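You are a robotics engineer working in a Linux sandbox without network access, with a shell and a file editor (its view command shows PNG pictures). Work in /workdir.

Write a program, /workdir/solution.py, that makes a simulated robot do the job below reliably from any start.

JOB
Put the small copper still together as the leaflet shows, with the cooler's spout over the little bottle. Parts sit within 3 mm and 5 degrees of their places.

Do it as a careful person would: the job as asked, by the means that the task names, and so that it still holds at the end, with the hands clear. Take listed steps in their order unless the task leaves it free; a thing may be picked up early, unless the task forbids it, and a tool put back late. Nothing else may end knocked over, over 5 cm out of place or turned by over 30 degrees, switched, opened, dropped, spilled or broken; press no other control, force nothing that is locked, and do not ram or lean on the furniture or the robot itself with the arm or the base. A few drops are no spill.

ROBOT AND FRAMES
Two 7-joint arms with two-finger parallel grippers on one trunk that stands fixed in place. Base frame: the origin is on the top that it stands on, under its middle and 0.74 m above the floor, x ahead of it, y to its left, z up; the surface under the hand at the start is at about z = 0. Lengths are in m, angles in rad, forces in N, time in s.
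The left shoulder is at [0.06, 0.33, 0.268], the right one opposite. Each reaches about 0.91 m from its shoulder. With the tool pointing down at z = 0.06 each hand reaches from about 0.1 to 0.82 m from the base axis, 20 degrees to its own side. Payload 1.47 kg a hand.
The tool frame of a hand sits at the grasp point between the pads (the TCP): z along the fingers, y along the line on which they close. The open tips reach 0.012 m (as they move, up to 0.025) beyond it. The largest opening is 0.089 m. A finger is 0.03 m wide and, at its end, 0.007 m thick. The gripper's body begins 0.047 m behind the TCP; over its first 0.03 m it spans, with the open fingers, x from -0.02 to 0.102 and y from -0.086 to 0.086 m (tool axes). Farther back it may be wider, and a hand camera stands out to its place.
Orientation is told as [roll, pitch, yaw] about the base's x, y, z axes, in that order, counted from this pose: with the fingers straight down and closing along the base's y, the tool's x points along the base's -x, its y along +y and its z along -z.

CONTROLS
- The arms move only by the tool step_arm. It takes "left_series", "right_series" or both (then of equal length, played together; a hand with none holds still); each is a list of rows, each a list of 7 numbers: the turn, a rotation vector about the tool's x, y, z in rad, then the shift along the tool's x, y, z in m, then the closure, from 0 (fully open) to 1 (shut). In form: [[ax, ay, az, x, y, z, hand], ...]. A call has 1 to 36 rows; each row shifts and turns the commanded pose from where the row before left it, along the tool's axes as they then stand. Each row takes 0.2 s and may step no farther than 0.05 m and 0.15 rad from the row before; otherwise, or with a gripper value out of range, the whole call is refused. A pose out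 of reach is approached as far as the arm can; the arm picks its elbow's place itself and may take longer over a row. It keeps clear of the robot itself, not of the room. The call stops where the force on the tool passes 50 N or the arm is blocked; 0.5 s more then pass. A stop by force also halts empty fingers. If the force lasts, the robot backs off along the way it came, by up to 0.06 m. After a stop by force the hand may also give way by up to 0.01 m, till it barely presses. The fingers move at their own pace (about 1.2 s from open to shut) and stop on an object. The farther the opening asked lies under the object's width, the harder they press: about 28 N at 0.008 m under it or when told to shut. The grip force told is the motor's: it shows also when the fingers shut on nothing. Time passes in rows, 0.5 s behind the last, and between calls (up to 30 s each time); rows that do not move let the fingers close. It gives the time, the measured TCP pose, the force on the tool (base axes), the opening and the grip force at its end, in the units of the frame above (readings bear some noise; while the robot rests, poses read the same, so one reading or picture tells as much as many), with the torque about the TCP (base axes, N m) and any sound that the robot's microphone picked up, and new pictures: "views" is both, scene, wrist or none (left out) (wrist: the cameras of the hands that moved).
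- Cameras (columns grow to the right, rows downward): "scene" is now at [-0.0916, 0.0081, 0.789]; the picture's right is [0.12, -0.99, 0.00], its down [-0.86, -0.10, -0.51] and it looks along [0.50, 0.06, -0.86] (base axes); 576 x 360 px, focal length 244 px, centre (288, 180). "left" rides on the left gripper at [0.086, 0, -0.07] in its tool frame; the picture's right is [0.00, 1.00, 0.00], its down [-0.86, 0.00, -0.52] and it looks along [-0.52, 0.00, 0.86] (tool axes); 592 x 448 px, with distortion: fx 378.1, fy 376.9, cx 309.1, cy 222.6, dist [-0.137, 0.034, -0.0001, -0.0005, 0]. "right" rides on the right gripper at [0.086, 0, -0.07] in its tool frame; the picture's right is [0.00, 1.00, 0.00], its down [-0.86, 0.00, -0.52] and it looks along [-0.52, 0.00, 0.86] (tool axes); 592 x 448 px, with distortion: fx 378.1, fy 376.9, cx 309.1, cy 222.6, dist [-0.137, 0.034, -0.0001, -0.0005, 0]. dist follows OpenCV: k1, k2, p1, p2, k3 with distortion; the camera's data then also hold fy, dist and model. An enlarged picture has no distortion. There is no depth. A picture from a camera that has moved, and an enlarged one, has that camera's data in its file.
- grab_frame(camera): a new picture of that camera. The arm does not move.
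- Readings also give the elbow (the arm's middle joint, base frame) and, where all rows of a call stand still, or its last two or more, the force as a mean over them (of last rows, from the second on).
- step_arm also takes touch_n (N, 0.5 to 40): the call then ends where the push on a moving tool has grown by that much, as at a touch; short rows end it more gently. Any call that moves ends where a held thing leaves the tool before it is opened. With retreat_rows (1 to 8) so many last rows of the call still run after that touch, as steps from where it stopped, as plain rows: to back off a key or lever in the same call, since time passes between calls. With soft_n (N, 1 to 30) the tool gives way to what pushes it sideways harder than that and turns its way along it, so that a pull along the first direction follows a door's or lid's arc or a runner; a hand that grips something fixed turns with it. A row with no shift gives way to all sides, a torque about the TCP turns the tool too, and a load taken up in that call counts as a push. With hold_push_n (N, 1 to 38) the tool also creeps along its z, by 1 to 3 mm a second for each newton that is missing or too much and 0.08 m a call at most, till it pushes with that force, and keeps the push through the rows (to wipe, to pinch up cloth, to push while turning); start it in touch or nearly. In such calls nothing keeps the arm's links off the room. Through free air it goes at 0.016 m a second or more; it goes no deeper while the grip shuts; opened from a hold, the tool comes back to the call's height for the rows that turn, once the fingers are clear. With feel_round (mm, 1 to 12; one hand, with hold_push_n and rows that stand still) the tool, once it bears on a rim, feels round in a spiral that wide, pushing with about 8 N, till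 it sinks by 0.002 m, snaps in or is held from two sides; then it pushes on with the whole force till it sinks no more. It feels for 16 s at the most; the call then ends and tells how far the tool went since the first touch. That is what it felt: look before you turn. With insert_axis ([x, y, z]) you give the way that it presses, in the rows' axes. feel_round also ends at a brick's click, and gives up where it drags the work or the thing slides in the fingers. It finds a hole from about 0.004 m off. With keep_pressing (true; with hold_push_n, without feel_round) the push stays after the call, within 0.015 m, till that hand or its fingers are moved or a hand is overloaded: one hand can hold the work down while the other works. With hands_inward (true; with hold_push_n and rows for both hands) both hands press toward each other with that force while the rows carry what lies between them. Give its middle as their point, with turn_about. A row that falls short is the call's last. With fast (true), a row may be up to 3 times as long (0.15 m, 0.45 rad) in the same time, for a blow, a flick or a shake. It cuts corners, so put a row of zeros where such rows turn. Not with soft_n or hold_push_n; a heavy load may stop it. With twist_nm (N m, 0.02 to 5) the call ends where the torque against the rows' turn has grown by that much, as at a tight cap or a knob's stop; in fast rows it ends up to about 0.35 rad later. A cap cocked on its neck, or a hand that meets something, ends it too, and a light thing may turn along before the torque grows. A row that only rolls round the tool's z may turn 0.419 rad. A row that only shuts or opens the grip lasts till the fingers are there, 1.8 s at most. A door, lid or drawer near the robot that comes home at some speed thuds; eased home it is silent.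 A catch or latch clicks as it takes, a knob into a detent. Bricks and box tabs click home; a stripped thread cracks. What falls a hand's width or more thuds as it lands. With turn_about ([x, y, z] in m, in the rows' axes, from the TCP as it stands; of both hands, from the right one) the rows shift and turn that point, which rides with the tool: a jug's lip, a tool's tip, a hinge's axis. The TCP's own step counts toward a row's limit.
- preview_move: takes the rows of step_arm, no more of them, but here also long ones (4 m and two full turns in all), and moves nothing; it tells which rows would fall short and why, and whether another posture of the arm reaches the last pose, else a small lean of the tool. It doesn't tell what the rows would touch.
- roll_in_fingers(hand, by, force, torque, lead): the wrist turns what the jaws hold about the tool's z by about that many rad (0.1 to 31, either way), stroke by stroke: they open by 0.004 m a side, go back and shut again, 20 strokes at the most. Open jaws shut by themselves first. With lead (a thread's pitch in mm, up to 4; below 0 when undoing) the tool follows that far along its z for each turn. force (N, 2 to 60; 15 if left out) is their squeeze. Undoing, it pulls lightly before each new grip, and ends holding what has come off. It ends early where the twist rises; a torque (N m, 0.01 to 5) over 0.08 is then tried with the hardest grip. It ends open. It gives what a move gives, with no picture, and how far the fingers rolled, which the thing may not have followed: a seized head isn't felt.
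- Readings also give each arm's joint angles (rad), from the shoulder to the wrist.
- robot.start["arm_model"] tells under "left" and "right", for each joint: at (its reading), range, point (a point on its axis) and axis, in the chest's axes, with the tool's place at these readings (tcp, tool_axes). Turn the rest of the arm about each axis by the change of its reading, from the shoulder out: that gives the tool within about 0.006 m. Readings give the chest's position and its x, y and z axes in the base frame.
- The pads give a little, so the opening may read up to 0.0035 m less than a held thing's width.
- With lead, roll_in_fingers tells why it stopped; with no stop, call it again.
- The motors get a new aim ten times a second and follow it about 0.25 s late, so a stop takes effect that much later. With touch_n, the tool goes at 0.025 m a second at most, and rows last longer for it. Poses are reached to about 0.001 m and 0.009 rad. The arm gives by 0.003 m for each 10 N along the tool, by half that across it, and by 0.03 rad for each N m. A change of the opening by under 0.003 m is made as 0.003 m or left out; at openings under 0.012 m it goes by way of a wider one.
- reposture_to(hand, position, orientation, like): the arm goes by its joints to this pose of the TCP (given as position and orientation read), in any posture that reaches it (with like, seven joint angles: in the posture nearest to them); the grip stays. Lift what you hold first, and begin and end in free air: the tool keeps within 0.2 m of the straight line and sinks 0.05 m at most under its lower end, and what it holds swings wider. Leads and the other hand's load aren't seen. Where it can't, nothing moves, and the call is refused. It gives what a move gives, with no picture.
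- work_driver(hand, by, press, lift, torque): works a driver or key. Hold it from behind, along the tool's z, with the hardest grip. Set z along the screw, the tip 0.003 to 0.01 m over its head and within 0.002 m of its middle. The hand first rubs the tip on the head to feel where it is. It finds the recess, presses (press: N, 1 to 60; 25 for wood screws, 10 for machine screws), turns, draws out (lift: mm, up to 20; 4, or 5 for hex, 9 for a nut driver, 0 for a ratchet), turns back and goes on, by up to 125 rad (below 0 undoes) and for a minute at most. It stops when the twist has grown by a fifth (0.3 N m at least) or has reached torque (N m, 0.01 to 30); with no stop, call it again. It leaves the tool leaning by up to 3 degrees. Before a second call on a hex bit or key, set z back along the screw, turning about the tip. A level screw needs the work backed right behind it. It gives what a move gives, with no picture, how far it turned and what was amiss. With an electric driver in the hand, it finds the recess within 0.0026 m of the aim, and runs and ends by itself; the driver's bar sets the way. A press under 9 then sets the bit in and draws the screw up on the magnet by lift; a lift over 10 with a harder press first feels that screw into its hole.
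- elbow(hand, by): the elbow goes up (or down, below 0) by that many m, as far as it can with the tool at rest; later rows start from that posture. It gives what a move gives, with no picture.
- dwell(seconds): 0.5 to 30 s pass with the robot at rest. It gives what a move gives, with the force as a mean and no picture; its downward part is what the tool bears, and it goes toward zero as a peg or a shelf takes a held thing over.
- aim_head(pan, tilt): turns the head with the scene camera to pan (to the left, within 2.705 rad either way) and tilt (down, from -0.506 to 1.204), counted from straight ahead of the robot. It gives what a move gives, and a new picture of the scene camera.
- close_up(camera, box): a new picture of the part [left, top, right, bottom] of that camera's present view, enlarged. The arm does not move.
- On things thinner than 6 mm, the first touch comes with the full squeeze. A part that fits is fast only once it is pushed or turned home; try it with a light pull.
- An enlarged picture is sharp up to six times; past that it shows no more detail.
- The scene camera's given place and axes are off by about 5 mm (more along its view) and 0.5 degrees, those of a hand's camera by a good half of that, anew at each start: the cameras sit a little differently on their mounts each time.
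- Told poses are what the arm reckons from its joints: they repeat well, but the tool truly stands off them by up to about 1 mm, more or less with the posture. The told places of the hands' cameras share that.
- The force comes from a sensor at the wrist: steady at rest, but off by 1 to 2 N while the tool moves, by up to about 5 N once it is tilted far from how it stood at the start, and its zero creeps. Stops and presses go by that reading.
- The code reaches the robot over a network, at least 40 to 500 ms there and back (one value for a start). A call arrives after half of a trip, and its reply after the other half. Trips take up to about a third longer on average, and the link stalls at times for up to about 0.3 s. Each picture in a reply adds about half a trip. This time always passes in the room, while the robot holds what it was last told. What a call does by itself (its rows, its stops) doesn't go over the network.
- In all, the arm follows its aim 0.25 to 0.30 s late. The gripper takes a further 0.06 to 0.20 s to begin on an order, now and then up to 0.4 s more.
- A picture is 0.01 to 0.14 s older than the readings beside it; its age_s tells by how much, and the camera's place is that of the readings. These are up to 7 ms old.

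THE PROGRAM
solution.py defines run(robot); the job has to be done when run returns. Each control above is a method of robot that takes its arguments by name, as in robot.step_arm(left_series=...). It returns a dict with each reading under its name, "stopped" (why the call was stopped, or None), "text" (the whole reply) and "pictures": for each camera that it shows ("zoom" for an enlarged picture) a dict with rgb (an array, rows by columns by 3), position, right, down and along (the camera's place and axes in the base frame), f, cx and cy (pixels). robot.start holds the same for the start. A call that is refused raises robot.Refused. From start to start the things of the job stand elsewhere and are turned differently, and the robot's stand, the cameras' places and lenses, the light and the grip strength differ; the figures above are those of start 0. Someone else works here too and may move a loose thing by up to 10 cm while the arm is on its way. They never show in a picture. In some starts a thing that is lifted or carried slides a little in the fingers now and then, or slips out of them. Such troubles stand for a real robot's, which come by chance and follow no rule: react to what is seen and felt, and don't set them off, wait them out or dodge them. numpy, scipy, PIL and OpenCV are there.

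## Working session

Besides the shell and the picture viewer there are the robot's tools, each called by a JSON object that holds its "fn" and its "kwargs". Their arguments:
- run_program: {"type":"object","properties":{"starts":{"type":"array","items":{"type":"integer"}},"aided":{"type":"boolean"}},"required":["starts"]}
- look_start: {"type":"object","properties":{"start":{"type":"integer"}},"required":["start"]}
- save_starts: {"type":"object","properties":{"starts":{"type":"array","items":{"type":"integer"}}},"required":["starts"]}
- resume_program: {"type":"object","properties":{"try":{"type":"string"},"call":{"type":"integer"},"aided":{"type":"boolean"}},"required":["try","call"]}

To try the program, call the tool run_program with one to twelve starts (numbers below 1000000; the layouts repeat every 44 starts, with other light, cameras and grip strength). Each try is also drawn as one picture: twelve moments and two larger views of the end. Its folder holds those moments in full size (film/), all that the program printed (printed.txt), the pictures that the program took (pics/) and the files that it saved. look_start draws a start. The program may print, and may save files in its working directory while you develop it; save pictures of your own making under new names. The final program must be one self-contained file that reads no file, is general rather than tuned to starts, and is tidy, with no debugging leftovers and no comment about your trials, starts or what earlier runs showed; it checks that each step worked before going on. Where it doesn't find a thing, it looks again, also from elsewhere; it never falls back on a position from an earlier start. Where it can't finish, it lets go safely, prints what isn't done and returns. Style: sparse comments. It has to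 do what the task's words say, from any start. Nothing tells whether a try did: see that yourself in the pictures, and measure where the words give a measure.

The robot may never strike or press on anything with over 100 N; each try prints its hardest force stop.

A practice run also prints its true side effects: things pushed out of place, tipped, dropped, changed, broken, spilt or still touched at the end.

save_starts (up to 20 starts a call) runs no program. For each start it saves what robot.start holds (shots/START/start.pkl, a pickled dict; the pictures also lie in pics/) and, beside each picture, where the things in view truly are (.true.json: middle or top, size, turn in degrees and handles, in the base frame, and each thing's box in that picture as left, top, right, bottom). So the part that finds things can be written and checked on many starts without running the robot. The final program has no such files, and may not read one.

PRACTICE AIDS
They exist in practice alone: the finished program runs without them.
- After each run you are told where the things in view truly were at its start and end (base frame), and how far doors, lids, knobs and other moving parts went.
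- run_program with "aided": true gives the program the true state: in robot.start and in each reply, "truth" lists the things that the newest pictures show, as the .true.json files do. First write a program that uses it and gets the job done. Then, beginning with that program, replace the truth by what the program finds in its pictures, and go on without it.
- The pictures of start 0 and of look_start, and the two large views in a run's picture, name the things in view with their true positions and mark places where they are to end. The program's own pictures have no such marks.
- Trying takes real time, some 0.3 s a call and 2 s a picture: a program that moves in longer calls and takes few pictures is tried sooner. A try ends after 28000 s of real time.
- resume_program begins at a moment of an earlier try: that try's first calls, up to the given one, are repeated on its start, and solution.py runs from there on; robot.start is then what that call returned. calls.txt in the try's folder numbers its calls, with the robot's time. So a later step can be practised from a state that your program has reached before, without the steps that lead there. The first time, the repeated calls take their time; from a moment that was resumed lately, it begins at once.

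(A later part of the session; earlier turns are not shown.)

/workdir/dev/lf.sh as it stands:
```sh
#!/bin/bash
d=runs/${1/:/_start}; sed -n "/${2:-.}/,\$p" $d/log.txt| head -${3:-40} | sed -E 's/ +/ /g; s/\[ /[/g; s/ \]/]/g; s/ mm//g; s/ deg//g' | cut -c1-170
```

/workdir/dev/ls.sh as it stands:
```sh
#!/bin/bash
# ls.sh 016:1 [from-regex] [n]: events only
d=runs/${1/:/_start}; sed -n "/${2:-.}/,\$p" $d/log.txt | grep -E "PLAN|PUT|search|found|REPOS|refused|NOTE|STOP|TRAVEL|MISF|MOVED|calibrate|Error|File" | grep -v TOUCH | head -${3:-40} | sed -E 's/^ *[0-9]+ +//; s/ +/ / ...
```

```bash
cd /workdir; for s in 1 10; do echo "== $s"; dev/ls.sh 018:$s "PLAN pipe" 50 | cut -c1-175 | awk '!s[$2$3$4$5$6$7$8$9]++'; done; dev/lf.sh 018:1 "PLAN pipe" 16 | cut -c1-150;  dev/lf.sh 018:10 "PLAN pipe" 16 | cut -c1-150
```

```text
== 1
243 PLAN pipe 4s r w18 c1.1 pick (439 -285 112) cam 90 place (368 -40 303) cam 98
272 NOTE heard: thud
275 PUT pipe False misfit inf lost
294 search ['pipe'] 
294 found pipe (480.1 -319.0 22.2) tilt 90.3 to -74 score 0.86 |err [1.7 -0.4 1.1] tilt 98 yaw 107.0
294 PLAN pipe 11s None
313 found pipe (480.0 -318.9 22.3) tilt 90.4 to -74 score 0.88 |err [1.6 -0.3 1.1] tilt 98 yaw 107.0
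332 found pipe (480.0 -318.9 22.0) tilt 90.3 to -74 score 0.86 |err [1.7 -0.3 0.8] tilt 98 yaw 107.0
351 found pipe (480.1 -318.7 22.1) tilt 90.2 to -74 score 0.85 |err [1.7 -0.1 1.] tilt 98 yaw 107.0
== 10
310 PLAN pipe 3s r w18 c1.2 pick (439 -234 113) cam -90 place (367 11 303) cam -82
327 PUT pipe True misfit 0.96 [0.6 1. -2.7] [-0.7 -0.3 -0.6]
328 PLAN pipe 4s l w18 c1.6 pick (368 15 300) lean 16 to 98 cam -83 place (367 14 303) lean 15 to 98 cam -82
345 PUT pipe True misfit 1.43 [1.4 2.4 -3.7] [-0.6 0.7 -0.1]
346 PLAN pipe 3s l w18 c1.6 pick (369 16 299) lean 16 to 95 cam -82 place (367 14 303) lean 15 to 98 cam -82
363 PUT pipe True misfit 1.44 [2.1 2.2 -3.5] [-0.6 0.2 -0.2]
381 PUT pipe True misfit 1.40 [2.2 1.6 -3.2] [-0.6 -0.4 0.2]
382 PLAN pipe 2s l w18 c1.6 pick (369 15 300) lean 16 to 99 cam -82 place (367 14 303) lean 15 to 98 cam -82
416 PUT pipe False misfit 4.68 [1.2 -2.3 13.6] [-1.4 0.7 -1.2]
417 PLAN pipe 3s l w18 c2.2 pick (368 12 316) lean 16 to 93 cam 97 place (367 14 303) lean 15 to 98 cam 98
440 search ['pipe'] 
440 found pipe (377.8 17.6 297.4) tilt 97.0 to 101 score 0.81 |err [-0.2 0.2 -1.1] tilt 13 yaw -79.0
440 PLAN pipe 18s r w18 c3.0 pick (378 13 308) lean 23 to -88 cam -77 place (366 4 301) lean 33 to -107 cam -74
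474 PUT pipe False misfit 2.87 [9.7 5.5 -0.3] [-6.2 13. 0.2]
475 PLAN pipe 2s r w18 c3.6 pick (378 11 302) lean 26 to -84 cam 99 place (366 4 301) lean 33 to -107 cam 106
505 NOTE heard: thud, thud
509 PUT pipe False misfit inf lost
528 found pipe (158.9 -60.7 11.5) tilt 90.9 to 96 score 0.93 |err [-2.4 0.7 1.5] tilt 87 yaw -84.0
528 PLAN pipe 49s l w18 c14.1 pick (157 -55 32) lean 16 to 110 cam -85 place (330 456 41) lean 16 to 155 cam -40 STAGING pipe
537 PLAN pipe 30s l w18 c19.3 pick (158 -61 29) lean 5 to -148 cam -83 place (334 452 46) lean 5 to -103 cam -38 STAGING pipe
554 PUT pipe True misfit 159.41 [-32.7 442.8 -281.5] [-44.9 81. 36.6]
1228 243 PLAN pipe 4s r w18 c1.1 pick (439 -285 112) lean 0 to 119 cam 90 place (368 -40 303) lean 0 to 126 cam 98
1230 244 grip r 38 ->38.1 F [0. 0. 0.2]
1234 245 go r 17 (439 -285 187) lean 0 to 119 cam 90 off [0.4 -0.3 -1.1] [0. 0. -0.2] F [0.2 -0.3 0.3] w38.1 
1237 246 refine #73 pipe sup 0.51 0.64 (439.5 -284.8 100.4) tilt 90.2 to 90 moved [0.2 0.4 -0.1] [-0.2 -0.1 -0.4] |err [-0.4 0. -2.2] tilt 0 yaw -90.0
1238 247 go r 1 (439 -285 177) lean 0 to 109 cam 90 off [-0.5 0.3 0.7] [-0.3 0.1 0.3] F [0. -0.2 0.4] w38.1 
1241 248 go r 2 {'touch_n': 5} (440 -285 112) lean 0 to 109 cam 90 off [0.2 -0.2 -0.5] [0.1 0. 0.3] F [0.4 -0.2 0.4] w38.1 
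1244 249 grip r 0 ->17.7 F [0.4 -0.3 0.3]
1246 250 go r 2 (440 -285 162) lean 0 to 116 cam 90 off [0.3 0.3 0.2] [0.1 -0. -0.] F [0.1 -0.1 -0.6] w18.0 
1251 251 go r 15 (368 -40 338) lean 0 to 126 cam 98 off [0.5 -0. 0.] [0. -0.1 -0.4] F [0.1 -0.1 -0.3] w17.7 
1253 252 gauge #74 pipe sup 0.58 in tool [-4. 0.6 0.8] [-2.9 -40. 0.2] |err [1.1 -32.5 14.7] tilt 7 yaw -83.0
1253 252 seat [0.2 0.3 0.] [0. 0. 0.3]
1256 253 go r 6 (369 -45 339) lean 40 to -78 cam 97 off [0.3 0.4 0.5] [-0.1 0.3 0.2] F [-0.1 -0.8 -2.7] w17.7 
1258 254 go r 1 {'touch_n': 5} (369 -45 323) lean 40 to -78 cam 97 off [0.1 0.2 -0.5] [0.2 -0.3 0.2] F [-0.3 -0.8 -2.6] w17.7 
1262 255 go r 17 {'touch_n': 4} (369 -45 298) lean 40 to -78 cam 97 off [0.3 0.2 0.8] [-0.3 0.3 -0.3] F [-0.3 -0.8 -2.8] w17.7 
1262 255 lower inf [0.3 0.2 -5.2] [-0.3 0.3 -0.3] F [-0.3 -0.8 -2.8]
1264 256 go r 2 (369 -45 339) lean 40 to -78 cam 97 off [-0.4 -0.1 0.7] [0.2 -0.2 0.3] F [0. -0.8 -2.6] w17.7 
1375 310 PLAN pipe 3s r w18 c1.2 pick (439 -234 113) lean 0 to 90 cam -90 place (367 11 303) lean 0 to 98 cam -82
1377 311 grip r 38 ->38.1 F [-0.1 0.2 -0.4]
1383 312 go r 29 (439 -234 188) lean 0 to 90 cam -90 off [-1. 0.5 0.5] [-0.1 0.3 0.] F [0. 0.2 -0.5] w38.1 
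1384 313 refine #89 pipe sup 0.54 0.72 (439.5 -234.1 100.4) tilt 90.7 to 90 moved [0.9 0.3 -0.1] [-0.7 0.3 -0.1] |err [-0.7 0.4 -2.2] tilt 0 yaw -90.0
1386 314 go r 1 (440 -233 177) lean 1 to 66 cam -90 off [0.9 -0.4 -0.1] [0.1 -0.1 0.1] F [-0.3 0.2 -0.3] w38.1 
1389 315 go r 2 {'touch_n': 5} (440 -234 112) lean 1 to 66 cam -90 off [-0.4 0.6 0.2] [0.1 -0.1 0.1] F [-0.1 0.2 -0.3] w38.1 
1391 316 grip r 0 ->17.5 F [-0.3 0. -0.3]
1393 317 go r 2 (439 -233 162) lean 1 to 75 cam -90 off [-0.5 0.3 0.6] [0. 0. 0.] F [0.1 -0.2 -1.2] w17.5 
1400 318 go r 15 (367 11 338) lean 0 to 98 cam -82 off [1.5 0.4 0.] [0.2 0.1 -0.2] F [-0.2 0. -1.] w17.5 
1402 319 gauge #90 pipe sup 0.55 in tool [0.6 0.1 1.3] [0.2 1.5 -0.6] |err [-1. -0.5 -2.5] tilt 1 yaw -83.0
1402 319 seat [0.1 0.2 0.] [0. 0. 0.1]
1403 320 go r 1 (368 11 340) lean 2 to -75 cam -83 off [0.3 -0.2 -0.6] [-0.3 -0.2 -0.2] F [-0.1 0.2 -1.2] w17.5 
1405 321 go r 1 {'touch_n': 5} (368 11 324) lean 2 to -75 cam -83 off [0. 0.2 0.7] [0.2 0.2 0.2] F [-0.1 0.1 -0.8] w17.5 
1412 322 STOP step_arm stopped in row 16 (right hand): TOUCH
1412 322 go r 17 {'touch_n': 4} (368 11 299) lean 2 to -75 cam -83 off [-0.1 0.3 5.5] [-0.5 0.1 -0.2] F [-0.2 0.2 -0.7] w17.5 SHORT
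1412 322 lower -0.5 [-0.1 0.3 -0.5] [-0.5 0.1 -0.2] F [-0.2 0.2 -0.7]
```

```bash
cd /workdir && grep -E "calibrate" runs/018_start10/log.txt runs/017_start10/log.txt | sed -E 's/ +/ /g' | cut -c1-260; grep -E "refine.*pipe|gauge.*pipe|lower" runs/018_start10/log.txt | sed -n '/pipe/,$p' | head -22 | sed -E 's/ +/ /g; s/\[ /[/g; s/ \]/]/g; s/ mm//g; s/ deg//g'| cut -c1-150; python3 dev/see.py 018:10 90 91 92 
```

```text
runs/018_start10/log.txt: 132 22 calibrate True 9 (354.2 15.7 0.1) tilt 0.0 to 0 [0. 0. 0.] mm [0. 0. 0.] deg left [1.3 0.2 2.2] mm [-0. -0.2 0. ] deg right [0.4 1.5 5.7] mm [ 0. 0.4 -0.1] deg scene [ 5.3 1.7 -4.6] mm [-0.1 0.7 0.2] deg
runs/017_start10/log.txt: 120 22 calibrate True 9 (354.3 15.7 0.1) tilt 0.0 to 0 [-0.7 25.2 0. ] mm [ 0. 0. -0.1] deg left [ 1.4 -0. 2.4] mm [-0.1 -0.2 0. ] deg right [1. 1.2 5.8] mm [-0. 0.3 -0.1] deg scene [3.3 0.4 2.2] mm [-0.1 0.2 0.1] deg
1384 313 refine #89 pipe sup 0.54 0.72 (439.5 -234.1 100.4) tilt 90.7 to 90 moved [0.9 0.3 -0.1] [-0.7 0.3 -0.1] |err [-0.7 0.4 -2.2] tilt 0 yaw -90.0
1402 319 gauge #90 pipe sup 0.55 in tool [0.6 0.1 1.3] [0.2 1.5 -0.6] |err [-1. -0.5 -2.5] tilt 1 yaw -83.0
1412 322 lower -0.5 [-0.1 0.3 -0.5] [-0.5 0.1 -0.2] F [-0.2 0.2 -0.7]
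1429 327 refine #91 pipe sup 0.59 0.54 (368.0 11.6 288.6) tilt 90.8 to 97 moved [0.5 0.7 -2.3] [-0.2 -0.4 -0.5] |err [-0.8 1.1 -4.] tilt 0 yaw -83.0
1444 331 refine #94 pipe sup 0.61 0.50 (368.6 10.7 291.4) tilt 90.0 to 97 moved [0.6 -0.9 2.7] [0.7 0.3 -0.4] |err [-0.4 0.7 -1.2] tilt 0 yaw -83.0
1462 337 gauge #95 pipe sup 0.54 in tool [0.2 -0.1 0.7] [-0.9 0.9 -0.5] |err [-0.3 -0.9 -0.3] tilt 0 yaw -83.0
1476 340 lower 0.7 [0.3 0.6 0.7] [-0.3 -0. 0.] F [0. -0.3 0.1]
1495 345 refine #96 pipe sup 0.66 0.51 (368.8 13.0 287.7) tilt 90.5 to 98 moved [0.9 1.7 -4.4] [-0.3 0.7 -0.2] |err [-0.7 0.5 -4.9] tilt 0 yaw -82.0
1508 349 refine #99 pipe sup 0.64 0.47 (368.8 12.4 291.4) tilt 90.0 to 98 moved [0. -0.6 3.7] [0.6 -0.7 0.2] |err [-0.2 0.4 -1.2] tilt 0 yaw -82.0
1526 355 gauge #100 pipe sup 0.55 in tool [-0.3 -0.4 0.3] [-1.3 0.7 -0.5] |err [-1. -0.5 -1.6] tilt 1 yaw -83.0
1536 358 lower -0.0 [0.5 0.5 -0.] [-0.3 -0.1 -0.1] F [-0.5 0.4 0.8]
1551 363 refine #101 pipe sup 0.60 0.51 (369.5 12.7 287.9) tilt 90.6 to 97 moved [1.5 1.5 -3.4] [-0.3 0.3 -0.2] |err [-0.6 0.3 -4.7] tilt 0 yaw -82.0
1563 367 refine #104 pipe sup 0.67 0.59 (369.4 12.4 289.0) tilt 89.4 to 98 moved [-0.2 -0.3 1.1] [1.1 0.8 0.3] |err [-1.4 0.7 -3.6] tilt 0 yaw -82.0
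1575 373 gauge #105 pipe sup 0.54 in tool [0.5 -0.2 -1.4] [-1.5 1.1 -0.5] |err [-1.2 0.6 -2.3] tilt 2 yaw -83.0
1584 376 lower -1.5 [0.5 1.2 -1.5] [0.1 0. -0.] F [-0.1 0.9 -1.]
1596 381 refine #106 pipe sup 0.62 0.50 (369.6 12.2 288.2) tilt 90.7 to 98 moved [1.5 0.2 -1.7] [-0.7 -0.5 0.1] |err [-0.1 0.7 -4.4] tilt 0 yaw -82.0
1606 385 refine #109 pipe sup 0.65 0.60 (370.1 12.1 288.7) tilt 90.3 to 98 moved [0.5 -0.1 0.5] [0.2 1.1 -0.1] |err [-0.4 0.8 -3.9] tilt 0 yaw -82.0
1619 391 gauge #110 pipe sup 0.60 in tool [0.4 -0.7 -1.5] [2.7 -1.1 1.] |err [2.5 2.1 -2.4] tilt 1 yaw -82.0
1630 394 lower 13.5 [1.3 0.5 13.5] [-0.6 0. -0.3] F [-0.2 0.8 0.4]
1634 396 gauge #111 pipe sup 0.63 in tool [-0.1 0.3 0.2] [0. -0.3 0.1] |err [1.9 2.2 -2.7] tilt 2 yaw -82.0
1641 399 lower 12.8 [0.8 0. 12.8] [-0.6 0.3 -0.] F [0.3 0.6 -0.1]
1645 401 gauge #112 pipe sup 0.62 in tool [0.3 0.3 0.6] [0.1 -0. 0.1] |err [2. 2. -3.1] tilt 3 yaw -82.0
```

View /tmp/a.png

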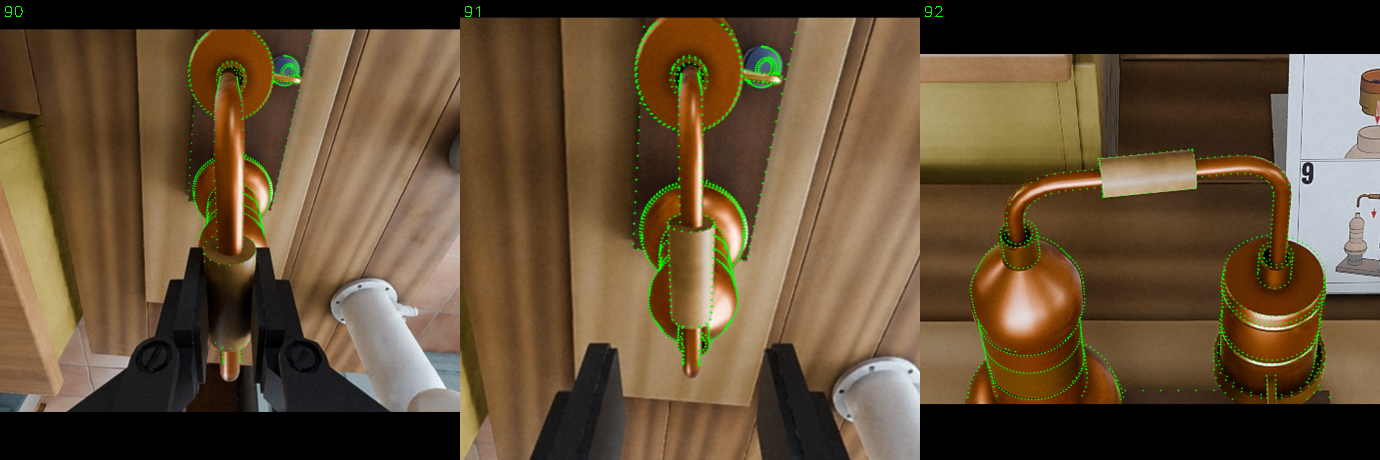

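```bash
cd /workdir; wc -l src/*.py; cat src/a_*.py src/b_*.py
```

```text
  307 src/a_geometry.py
  127 src/b_models.py
  235 src/c_edges.py
  159 src/d_search.py
   73 src/e_arm.py
  103 src/f_rig.py
  255 src/g_world.py
  270 src/h_plan.py
  268 src/i_job.py
 1797 total
"""Puts the small copper still together in the order of its leaflet."""
from contextlib import suppress
from copy import copy
from dataclasses import dataclass
from functools import cached_property, lru_cache
from itertools import islice, product

import cv2
import numpy as np
from scipy.ndimage import gaussian_filter, maximum_filter
from scipy.spatial.distance import cdist
from scipy.spatial.transform import Rotation

MM = 0.001
UP = np.array([0.0, 0.0, 1.0])
DOWNWARD = np.diag([-1.0, 1.0, -1.0])


# ---------------------------------------------------------------- frames

def unit(v):
    v = np.asarray(v, float)
    return v / np.maximum(np.linalg.norm(v, axis=-1, keepdims=True), 1e-12)


def rot(vector):
    return Rotation.from_rotvec(vector).as_matrix()


def rotvec(matrix):
    return Rotation.from_matrix(matrix).as_rotvec()


def frame(position=(0, 0, 0), axes=np.eye(3)):
    position, axes = np.asarray(position, float), np.asarray(axes, float)
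    out = np.zeros(np.broadcast_shapes(position.shape[:-1], axes.shape[:-2]) + (4, 4))
    out[..., :3, :3], out[..., :3, 3], out[..., 3, 3] = axes, position, 1
    return out


def apply(pose, points):
    return np.asarray(points) @ np.swapaxes(pose[..., :3, :3], -1, -2) + (
        pose[:3, 3] if pose.ndim == 2 else pose[..., None, :3, 3])


def inverse(pose):
    back = np.swapaxes(pose[..., :3, :3], -1, -2)
    return frame(-(back @ pose[..., :3, 3:])[..., 0], back)


def shifted(pose, by):
    return frame(pose[..., :3, 3] + by, pose[..., :3, :3])


def spin(angle):
    return frame(axes=rot(np.multiply.outer(angle, UP)))


def swing(a, b):
    """The smallest rotation that takes direction a to direction b."""
    axis = np.cross(a, b)
    sine = np.linalg.norm(axis, axis=-1, keepdims=True)
    axis = np.where(sine < 1e-9, [1.0, 0, 0], unit(axis))
    return rot(axis * np.arctan2(sine, np.sum(a * b, axis=-1, keepdims=True)))


def angle_between(a, b):
    return np.arccos(np.clip(np.sum(unit(a) * unit(b), axis=-1), -1, 1))


def apart(a, b):
    """Distance and angle between two poses."""
    return np.linalg.norm(a[:3, 3] - b[:3, 3]), np.linalg.norm(rotvec(a[:3, :3].T @ b[:3, :3]))


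def wrap(angle):
    return (angle + np.pi) % (2 * np.pi) - np.pi


def heading(v):
    return np.arctan2(v[..., 1], v[..., 0])


def around(angle):
    return np.stack([np.cos(angle), np.sin(angle), np.zeros_like(angle)], -1)


def to_polyline(points, corners):
    """Distance of points to each piece of a polyline."""
    start, along = corners[:-1], np.diff(corners, axis=0)
    offset = points[..., None, :] - start
    share = np.clip(np.sum(offset * along, -1) / np.sum(along ** 2, -1), 0, 1)
    return np.linalg.norm(offset - share[..., None] * along, axis=-1)


def lattice(*axes):
    return np.stack(np.meshgrid(*axes, indexing="ij"), -1)


def ramp(x, low, high):
    return np.clip((x - low) / (high - low), 0, 1)


def spaced(a, b, pitch):
    count = max(1, int(round(np.linalg.norm(b - a) / pitch)))
    return a + np.outer((np.arange(count) + 0.5) / count, b - a)


# ---------------------------------------------------------------- solids
# Each gives its signed distance, balls (x, y, z, radius) that stand for it in collision checks, and its edges as
# seen from an eye: points, tangents and outward normals.

class Lathe:
    """Solid of revolution. The outline (r, z in mm) runs counterclockwise; paint has a letter for each piece."""
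    CELL = 0.4 * MM

    def __init__(self, outline, paint, at=(0, 0, 0)):
        self.outline = np.array(outline, float) * MM
        self.paint, self.at = paint, np.array(at, float) * MM
        along = unit(np.diff(self.outline, axis=0))
        self.normals = np.stack([along[:, 1], -along[:, 0]], -1)
        self.low = np.array([0, self.outline[:, 1].min() - 8 * MM])
        self.high = self.outline.max(0) + 8 * MM
        self.field = None
        reach = np.array([self.outline[:, 0].max()] * 2)
        self.bounds = self.at + [[*-reach, self.outline[:, 1].min()], [*reach, self.outline[:, 1].max()]]

    def _cells(self, points):
        if self.field is None:
            grid = lattice(*[np.arange(a, b + 2 * self.CELL, self.CELL) for a, b in zip(self.low, self.high)])
            gaps = to_polyline(grid, self.outline)
            corners = np.round((self.outline - self.low)[:, ::-1] / self.CELL * 16).astype(np.int32)
            inside = cv2.fillPoly(np.zeros(grid.shape[:2], np.uint8), [corners], 1, shift=4)
            self.field = np.where(inside, -1, 1) * gaps.min(-1)
            self.letters = np.array(list(self.paint))[gaps.argmin(-1)]
        p = points - self.at
        r, z = np.hypot(p[..., 0], p[..., 1]), p[..., 2]
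        rc, zc = np.minimum(r, self.high[0]), np.clip(z, self.low[1], self.high[1])
        cells = (rc / self.CELL + 0.5).astype(int), ((zc - self.low[1]) / self.CELL + 0.5).astype(int)
        return cells, np.hypot(r - rc, z - zc)

    def distance(self, points):
        cells, beyond = self._cells(points)
        return self.field[cells] + beyond

    def colour(self, points):
        cells, _ = self._cells(points)
        return self.letters[cells]

    def balls(self):
        rings = np.concatenate([self.outline] + [spaced(a, b, 12 * MM) for a, b in zip(self.outline, self.outline[1:])
                                                 if np.linalg.norm(b - a) > 14 * MM])
        points = [r * around(np.linspace(0, 2 * np.pi, int(r * 600) + 1, endpoint=False)) + z * UP for r, z in rings]
        return np.pad(np.concatenate(points) + self.at, ((0, 0), (0, 1)))

    def edges(self, eye, pitch):
        eye = eye - self.at
        span, bearing = max(np.hypot(*eye[:2]), 1e-6), heading(eye)
        ends, normals = self.outline, self.normals
        found = []
        for a, b, (nr, nz) in zip(ends[:-1], ends[1:], normals):
            cosine = (nr * a[0] - nz * (eye[2] - a[1])) / (nr * span) if nr > 1e-3 else 2
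            if abs(cosine) < 1 and np.linalg.norm(b - a) > 2.5 * MM:
                rz = spaced(a, b, pitch)
                for side in (-1, 1):
                    out = around(bearing + side * np.arccos(cosine))
                    found.append((rz @ [out, UP], np.tile(unit(b - a) @ [out, UP], (len(rz), 1)),
                                  np.tile(nr * out + nz * UP, (len(rz), 1))))
        closed = ends[0, 0] > 0
        for i in range(0 if closed else 1, len(ends) - 1):
            (r, z), before, after = ends[i], normals[i - 1], normals[i]
            out = around(np.linspace(0, 2 * np.pi, max(8, int(2 * np.pi * r / pitch)), endpoint=False))
            points = r * out + z * UP
            faces = [np.sum((n[0] * out + n[1] * UP) * (eye - points), -1) > 0 for n in (before, after)]
            crease = before @ after < 0.6 or self.paint[i - 1] != self.paint[i]
            keep = (faces[0] != faces[1]) | (faces[0] & crease)
            mean = unit(before + after)
            found.append((points[keep], np.cross(UP, out[keep]), mean[0] * out[keep] + mean[1] * UP))
        points, tangents, outward = map(np.concatenate, zip(*found))
        return points + self.at, tangents, outward


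class Tube:
    def __init__(self, centre_line, radius, paint):
        self.line, self.radius, self.paint = np.array(centre_line, float) * MM, radius * MM, paint
        self.bounds = np.array([self.line.min(0) - self.radius, self.line.max(0) + self.radius])

    def distance(self, points):
        gap = to_polyline(points, self.line).min(-1) - self.radius
        for end, inner in (self.line[:2], self.line[:-3:-1]):
            past = (points - end) @ unit(end - inner)
            near = np.linalg.norm(points - end, axis=-1) < 2 * self.radius
            gap = np.where(near, np.maximum(gap, past), gap)
        return gap

    def colour(self, points):
        return np.full(points.shape[:-1], self.paint)

    def samples(self, pitch):
        runs = [spaced(a, b, pitch) for a, b in zip(self.line[:-1], self.line[1:])]
        along = np.repeat(unit(np.diff(self.line, axis=0)), [len(r) for r in runs], axis=0)
        return np.concatenate(runs), along

    def balls(self):
        return np.pad(self.samples(self.radius)[0], ((0, 0), (0, 1)), constant_values=self.radius)

    def edges(self, eye, pitch):
        centres, along = self.samples(pitch)
        side = unit(np.cross(along, eye - centres))
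        found = [(centres + s * self.radius * side, along, s * side) for s in (-1, 1)]
        for end, inner in (self.line[:2], self.line[:-3:-1]):
            axis = unit(end - inner)
            count = max(8, int(4 * np.pi * self.radius / pitch))
            out = around(np.linspace(0, 2 * np.pi, count, endpoint=False)) @ swing(UP, axis).T
            out = out[(out @ (eye - end) > 0) | (axis @ (eye - end) > 0)]
            found.append((end + self.radius * out, np.cross(axis, out), unit(out + axis)))
        return tuple(map(np.concatenate, zip(*found)))


class Block:
    """Box between two corners (mm), with round wells (x, y, radius, floor height) sunk from its top."""

    def __init__(self, low, high, paint="w", wells=()):
        self.bounds, self.paint = np.array([low, high], float) * MM, paint
        self.wells = np.array(wells, float).reshape(-1, 4) * MM

    def distance(self, points):
        q = np.abs(points - self.bounds.mean(0)) - np.diff(self.bounds, axis=0)[0] / 2
        gap = np.linalg.norm(np.maximum(q, 0), axis=-1) + np.minimum(q.max(-1), 0)
        for x, y, radius, floor in self.wells:
            within = radius - np.hypot(points[..., 0] - x, points[..., 1] - y)
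            gap = np.maximum(gap, np.minimum(within, points[..., 2] - floor))
        return gap

    def colour(self, points):
        return np.full(points.shape[:-1], self.paint)

    def balls(self):
        radius = min(np.ptp(self.bounds, axis=0).min() / 2, 12 * MM)
        pitch = max(1.5 * radius, 8 * MM)
        grid = lattice(*[np.linspace(a, b, int(np.ceil((b - a - 1e-6) / pitch)) + 1)
                         for a, b in zip(self.bounds[0] + radius, self.bounds[1] - radius)])
        return np.pad(grid.reshape(-1, 3), ((0, 0), (0, 1)), constant_values=radius)

    def edges(self, eye, pitch):
        (x0, y0, _), (x1, y1, top) = self.bounds
        ring = np.array([[x0, y0, top], [x1, y0, top], [x1, y1, top], [x0, y1, top], [x0, y0, top]])
        found = []
        for a, b in zip(ring[:-1], ring[1:]):
            points, along = spaced(a, b, 2 * pitch), unit(b - a)
            found.append((points, np.tile(along, (len(points), 1)),
                          np.tile(unit(np.cross(along, UP) + UP), (len(points), 1))))
        for x, y, radius, _ in self.wells:
            rim = min([top] + [w[3] for w in self.wells if w[2] > radius and np.hypot(w[0] - x, w[1] - y) < radius])
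            out = around(np.linspace(0, 2 * np.pi, int(2 * np.pi * radius / pitch), endpoint=False))
            found.append(([x, y, rim] + radius * out, np.cross(UP, out), unit(UP - out)))
        return tuple(map(np.concatenate, zip(*found)))


class Balls:
    def __init__(self, balls):
        self.centres, self.radii = balls[:, :3], balls[:, 3]
        self.bounds = np.array([(self.centres - balls[:, 3:]).min(0), (self.centres + balls[:, 3:]).max(0)])

    def distance(self, points):
        gaps = cdist(points.reshape(-1, 3), self.centres) - self.radii
        return gaps.min(-1).reshape(points.shape[:-1])

    def balls(self):
        return np.column_stack([self.centres, self.radii])


class Shape:
    def __init__(self, *solids):
        self.solids = solids
        corners = np.concatenate([s.bounds for s in solids])
        self.bounds = np.array([corners.min(0), corners.max(0)])
        self.middle = self.bounds.mean(0)
        self.radius = np.linalg.norm(self.bounds[1] - self.middle)

    def distance(self, points):
        return np.min([s.distance(points) for s in self.solids], axis=0)

    def colour(self, points):
        nearest = np.argmin([s.distance(points) for s in self.solids], axis=0)
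        return np.choose(nearest, [s.colour(points) for s in self.solids])

    @cached_property
    def balls(self):
        return np.concatenate([s.balls() for s in self.solids])

    def edges(self, eye, pitch):
        return tuple(map(np.concatenate, zip(*[s.edges(eye, pitch) for s in self.solids])))

    def blocks(self, points, eye):
        """Which of the points this shape hides from the eye."""
        hidden = np.zeros(len(points), bool)
        rays = eye - points
        rays[np.abs(rays) < 1e-9] = 1e-9
        for solid in self.solids:
            cuts = (solid.bounds[:, None] - points) / rays
            enter, leave = np.maximum(cuts.min(0).max(-1), 0), np.minimum(cuts.max(0).min(-1), 1)
            cross = np.flatnonzero((enter < leave) & ~hidden)
            if len(cross):
                steps = np.linspace(enter[cross], leave[cross], 40 if isinstance(solid, Lathe) else 20)
                hidden[cross] = solid.distance(points[cross] + steps[..., None] * rays[cross]).min(0) < -0.1 * MM
        return hidden


# ---------------------------------------------------------------- the kit (mm)
# Paints: c copper, b brass, k black, u blue, v lavender, w wood or anything else.

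BOARD_TOP, PLATE_TOP = 12, 34
FIRE_WELL, BOTTLE_WELL, CUP = (4.6, 59.9), (-36.3, -70.1), (21.9, -70.1)

# The stand's frame lies on the table under its middle, with x along its short side, from the bottle to the cup.
STAND = Shape(
    Block((-61.8, -114.8, BOARD_TOP), (61.8, 114.8, PLATE_TOP),
          wells=[(*FIRE_WELL, 29.5, 24), (*FIRE_WELL, 18.1, 18), (*BOTTLE_WELL, 14.8, 24)]),
    Lathe([(0, 34), (20, 34), (20, 39), (11.5, 47), (15, 80), (11.5, 104), (18, 112), (18, 119), (31.9, 119),
           (31.9, 131.8), (29.8, 131.8), (28.5, 122), (0, 122)], "wwwwwwwbbbbb", (*CUP, 0)))
BOARD = Shape(Block((-115.5, -360, 0), (134.5, 360, BOARD_TOP)))
TABLE = np.array([[-400, -570], [285, 580]]) * MM
FURNITURE = Shape(Block((-800, -1000, -100), (900, 1000, 0)), Block((286, 10, 0), (900, 600, 100)),
                  Block((264, 0, 92), (900, 600, 138)), Block((480, -1000, 0), (900, 1000, 500)))
HOLDER = Shape(Block((69, -331, BOARD_TOP), (102, -171, 42.5)),
               Lathe([(0, 42), (10, 42), (10, 64), (0, 64)], "www", (85, -184, 0)))

# The leaflet stands like a tent. Its frame lies in the middle of its front foot.
LEAFLET_FACE, LEAFLET_BACK = Shape(Block((0, -212, 0), (40, 212, 283))), Shape(Block((96, -212, 0), (195, 212, 267)))
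LEAFLET_LEAN = frame(axes=rot([0, 0.35, 0]))

# The robot's own fixed parts, in the base frame.
TRUNK = Shape(Lathe([(0, 0), (52, 0), (52, 100), (0, 100)], "www"), Block((-40, -30, 60), (62, 30, 140)),
              *[Lathe([(0, 0), (65, 0), (65, 12), (50, 20), (52, 150), (66, 200), (66, 300), (0, 320)], "w" * 7,
                      (60, y, 0)) for y in (-330, 330)])
MAST = Shape(Block((-130, -35, 100), (15, 35, 300)), Block((-180, -35, 300), (-40, 35, 850)))
ROBOT = (TRUNK, np.eye(4)), (MAST, np.eye(4))


def bend(centre, radius, start, end, plane):
    angles = np.radians(np.linspace(start, end, 6))
    return list(np.array(centre) + radius * np.stack([np.cos(angles), np.sin(angles)], -1) @ np.array(plane))


class Part:
    """hue is the paint that gives it away; grips are the round stretches (radius, from z, to z) to hold it by."""

    def __init__(self, name, hue, grips, *solids):
        self.name, self.hue, self.grips = name, hue, np.array(grips, float) * MM
        self.shape, self.body = Shape(*solids), Shape(solids[0])
        self.round = len(solids) == 1
        self.paints = sorted(set("".join(s.paint for s in solids)) - {"w"})


XZ = [(1, 0, 0), (0, 0, 1)]
BURNER = Part("burner", "b", [(5, 28.5, 35.8), (17.5, 2, 22)], Lathe(
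    [(0, 0), (15.7, 0), (17.5, 2), (17.5, 21.8), (9, 28), (5, 28), (5, 35.8), (2.4, 35.8), (1.9, 43.4), (0, 43.4)],
    "bbbbbbbww"))
DRUM = Part("drum", "k", [(28.8, 2, 55)], Lathe(
    [(25.9, 0), (27.3, 0), (28.8, 2), (28.8, 55.2), (25.9, 55.2), (25.9, 0)], "kkkkk"))
BOILER = Part("boiler", "c", [(26.5, 62, 83.5)], Lathe(
    [(0, 0), (23.3, 0), (24.8, 2), (24.8, 6.5), (32.5, 6.5), (41, 16.5), (44.3, 28.5), (46.2, 29.5), (46.2, 32.5),
     (44.5, 33.5), (43.2, 44.5), (35, 56), (26.5, 61.5), (26.5, 83.6), (24.6, 83.6), (23.5, 81), (23.5, 61.5),
     (0, 61.5)], "ccccccbbbcccccccc"))
COLUMN = Part("column", "cv", [(26.5, 11, 52)], Lathe(
    [(0, 0), (21, 0), (22.5, 2), (22.5, 11), (26.5, 11), (26.5, 36), (26.5, 52), (24.6, 52), (23.5, 49),
     (23.5, 38), (0, 38)], "bbbbbccccv"))
HEAD = Part("head", "c", [(9, 58.5, 74), (28.9, 20, 32)], Lathe(
    [(0, 0), (21, 0), (22.5, 2), (22.5, 11), (26.4, 11), (28.9, 20.5), (28.9, 32), (22.8, 45.5), (9, 58.2), (9, 74),
     (6.8, 74), (5.5, 71), (5.5, 58), (0, 58)], "ccccccccbbbbc"))
BOTTLE = Part("bottle", "u", [(14, 2, 39.5), (8, 51, 60)], Lathe(
    [(0, 0), (12.3, 0), (14, 2), (14, 39.5), (8, 51), (8, 60), (6, 60), (6, 48), (0, 48)], "uuuuuuuu"))
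COOLER = Part("cooler", "c", [(27.2, 2, 79), (9, 80, 96)], Lathe(
    [(0, 0), (25.4, 0), (27.2, 2), (27.2, 36.3), (28, 38), (27.2, 39.7), (27.2, 69.3), (28, 71), (27.2, 72.7),
     (27.2, 79.2), (8.8, 79.2), (8.8, 96.2), (6.8, 96.2), (5.8, 93), (5.8, 80), (0, 80)], "cccbbcbbccbbbbc"),
    Tube([(26, 0, 25.3), *bend((48, 0, 13.4), 10, 87, 0, XZ), (58, 0, 3)], 2.5, "b"))
# The pipe's z runs along its handle toward the short leg, and its legs point along x.
PIPE = Part("pipe", "c", [(9, -22, 22)], Lathe([(0, -22.2), (9, -22.2), (9, 22.2), (0, 22.2)], "www"),
            Tube([(88, 0, -65.7), *bend((24.5, 0, -41.2), 24.5, 270, 180, XZ),
                  *bend((24.5, 0, 41.2), 24.5, 180, 90, XZ), (51, 0, 65.7)], 4.2, "c"))
PARTS = (BURNER, DRUM, BOILER, COLUMN, HEAD, BOTTLE, COOLER, PIPE)

SOCKET_DEPTH, SHORT_LEG = 0.016, 0.051
ALLOWED_GAP, ALLOWED_ANGLE = 3 * MM, np.radians(5)


def pipe_between(short_end, long_end):
    """The pipe's pose with its legs at two points, the short one's height deciding."""
    along = unit((short_end - long_end) * [1, 1, 0])
    return frame((short_end + long_end) / 2 * [1, 1, 0] + (short_end[2] + SHORT_LEG) * UP,
                 np.column_stack([-UP, np.cross(along, -UP), along]))


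def on_stand(spot, height):
    return frame(np.array([*spot, height]) * MM)


SEATS = {BURNER: on_stand(FIRE_WELL, 18), DRUM: on_stand(FIRE_WELL, 24), BOILER: on_stand(FIRE_WELL, 70),
         COLUMN: on_stand(FIRE_WELL, 142), HEAD: on_stand(FIRE_WELL, 182.3), BOTTLE: on_stand(BOTTLE_WELL, 24),
         COOLER: on_stand(CUP, 122) @ spin(np.pi)}
SEATS[PIPE] = pipe_between(SEATS[HEAD][:3, 3] + (0.074 - SOCKET_DEPTH) * UP, SEATS[COOLER][:3, 3])
PIPE_IN_HOLDER = pipe_between(np.array([84.5, -184.3, 49.5]) * MM, np.array([84.5, -315.7, 12]) * MM)
BENEATH = {DRUM: BURNER, BOILER: DRUM, COLUMN: BOILER, HEAD: COLUMN}


def fingertip(width):
    """How far the tips reach beyond the TCP at an opening."""
    return np.sqrt(0.055 ** 2 - (0.0355 - (0.089 - width) / 2) ** 2) - 0.030


@lru_cache(200)
def gripper(width, margin=0):
    half, tip = width / 2 / MM, fingertip(width) / MM
    corners = [((-22, -52, -80), (22, 52, -47)), ((-40, -54, -160), (40, 54, -80))]
    for side in (-1, 1):
        for x, inner, outer, back, front in ((16, 0, 7, 45, 0), (10, 6, 13.5, 47, 8), (16, -2, 21, 74, 44),
                                             (13, 11, 46, 99, 56)):
            y = sorted((side * (half + inner), side * (half + outer)))
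            corners.append(((-x, y[0], tip - back), (x, y[1], tip - front)))
    return Shape(*[Block(np.subtract(low, margin), np.add(high, margin)) for low, high in corners])


CAMERA = Shape(Block((66, -26, -104), (112, 26, -50)), Block((35, -16, -135), (95, 16, -85)))
FULL_OPENING, GAPE = 0.089, 0.02


@lru_cache(200)
def hand_balls(width):
    """The hand with its fingers on a thing of that width, and opened to take it."""
    opened = gripper(min(width + GAPE, FULL_OPENING))
    balls = np.concatenate([gripper(width).balls, Shape(*opened.solids[2:]).balls, CAMERA.balls])
    balls[:, 3] += 4 * MM * (balls[:, 2] < -0.04)
    return balls
```

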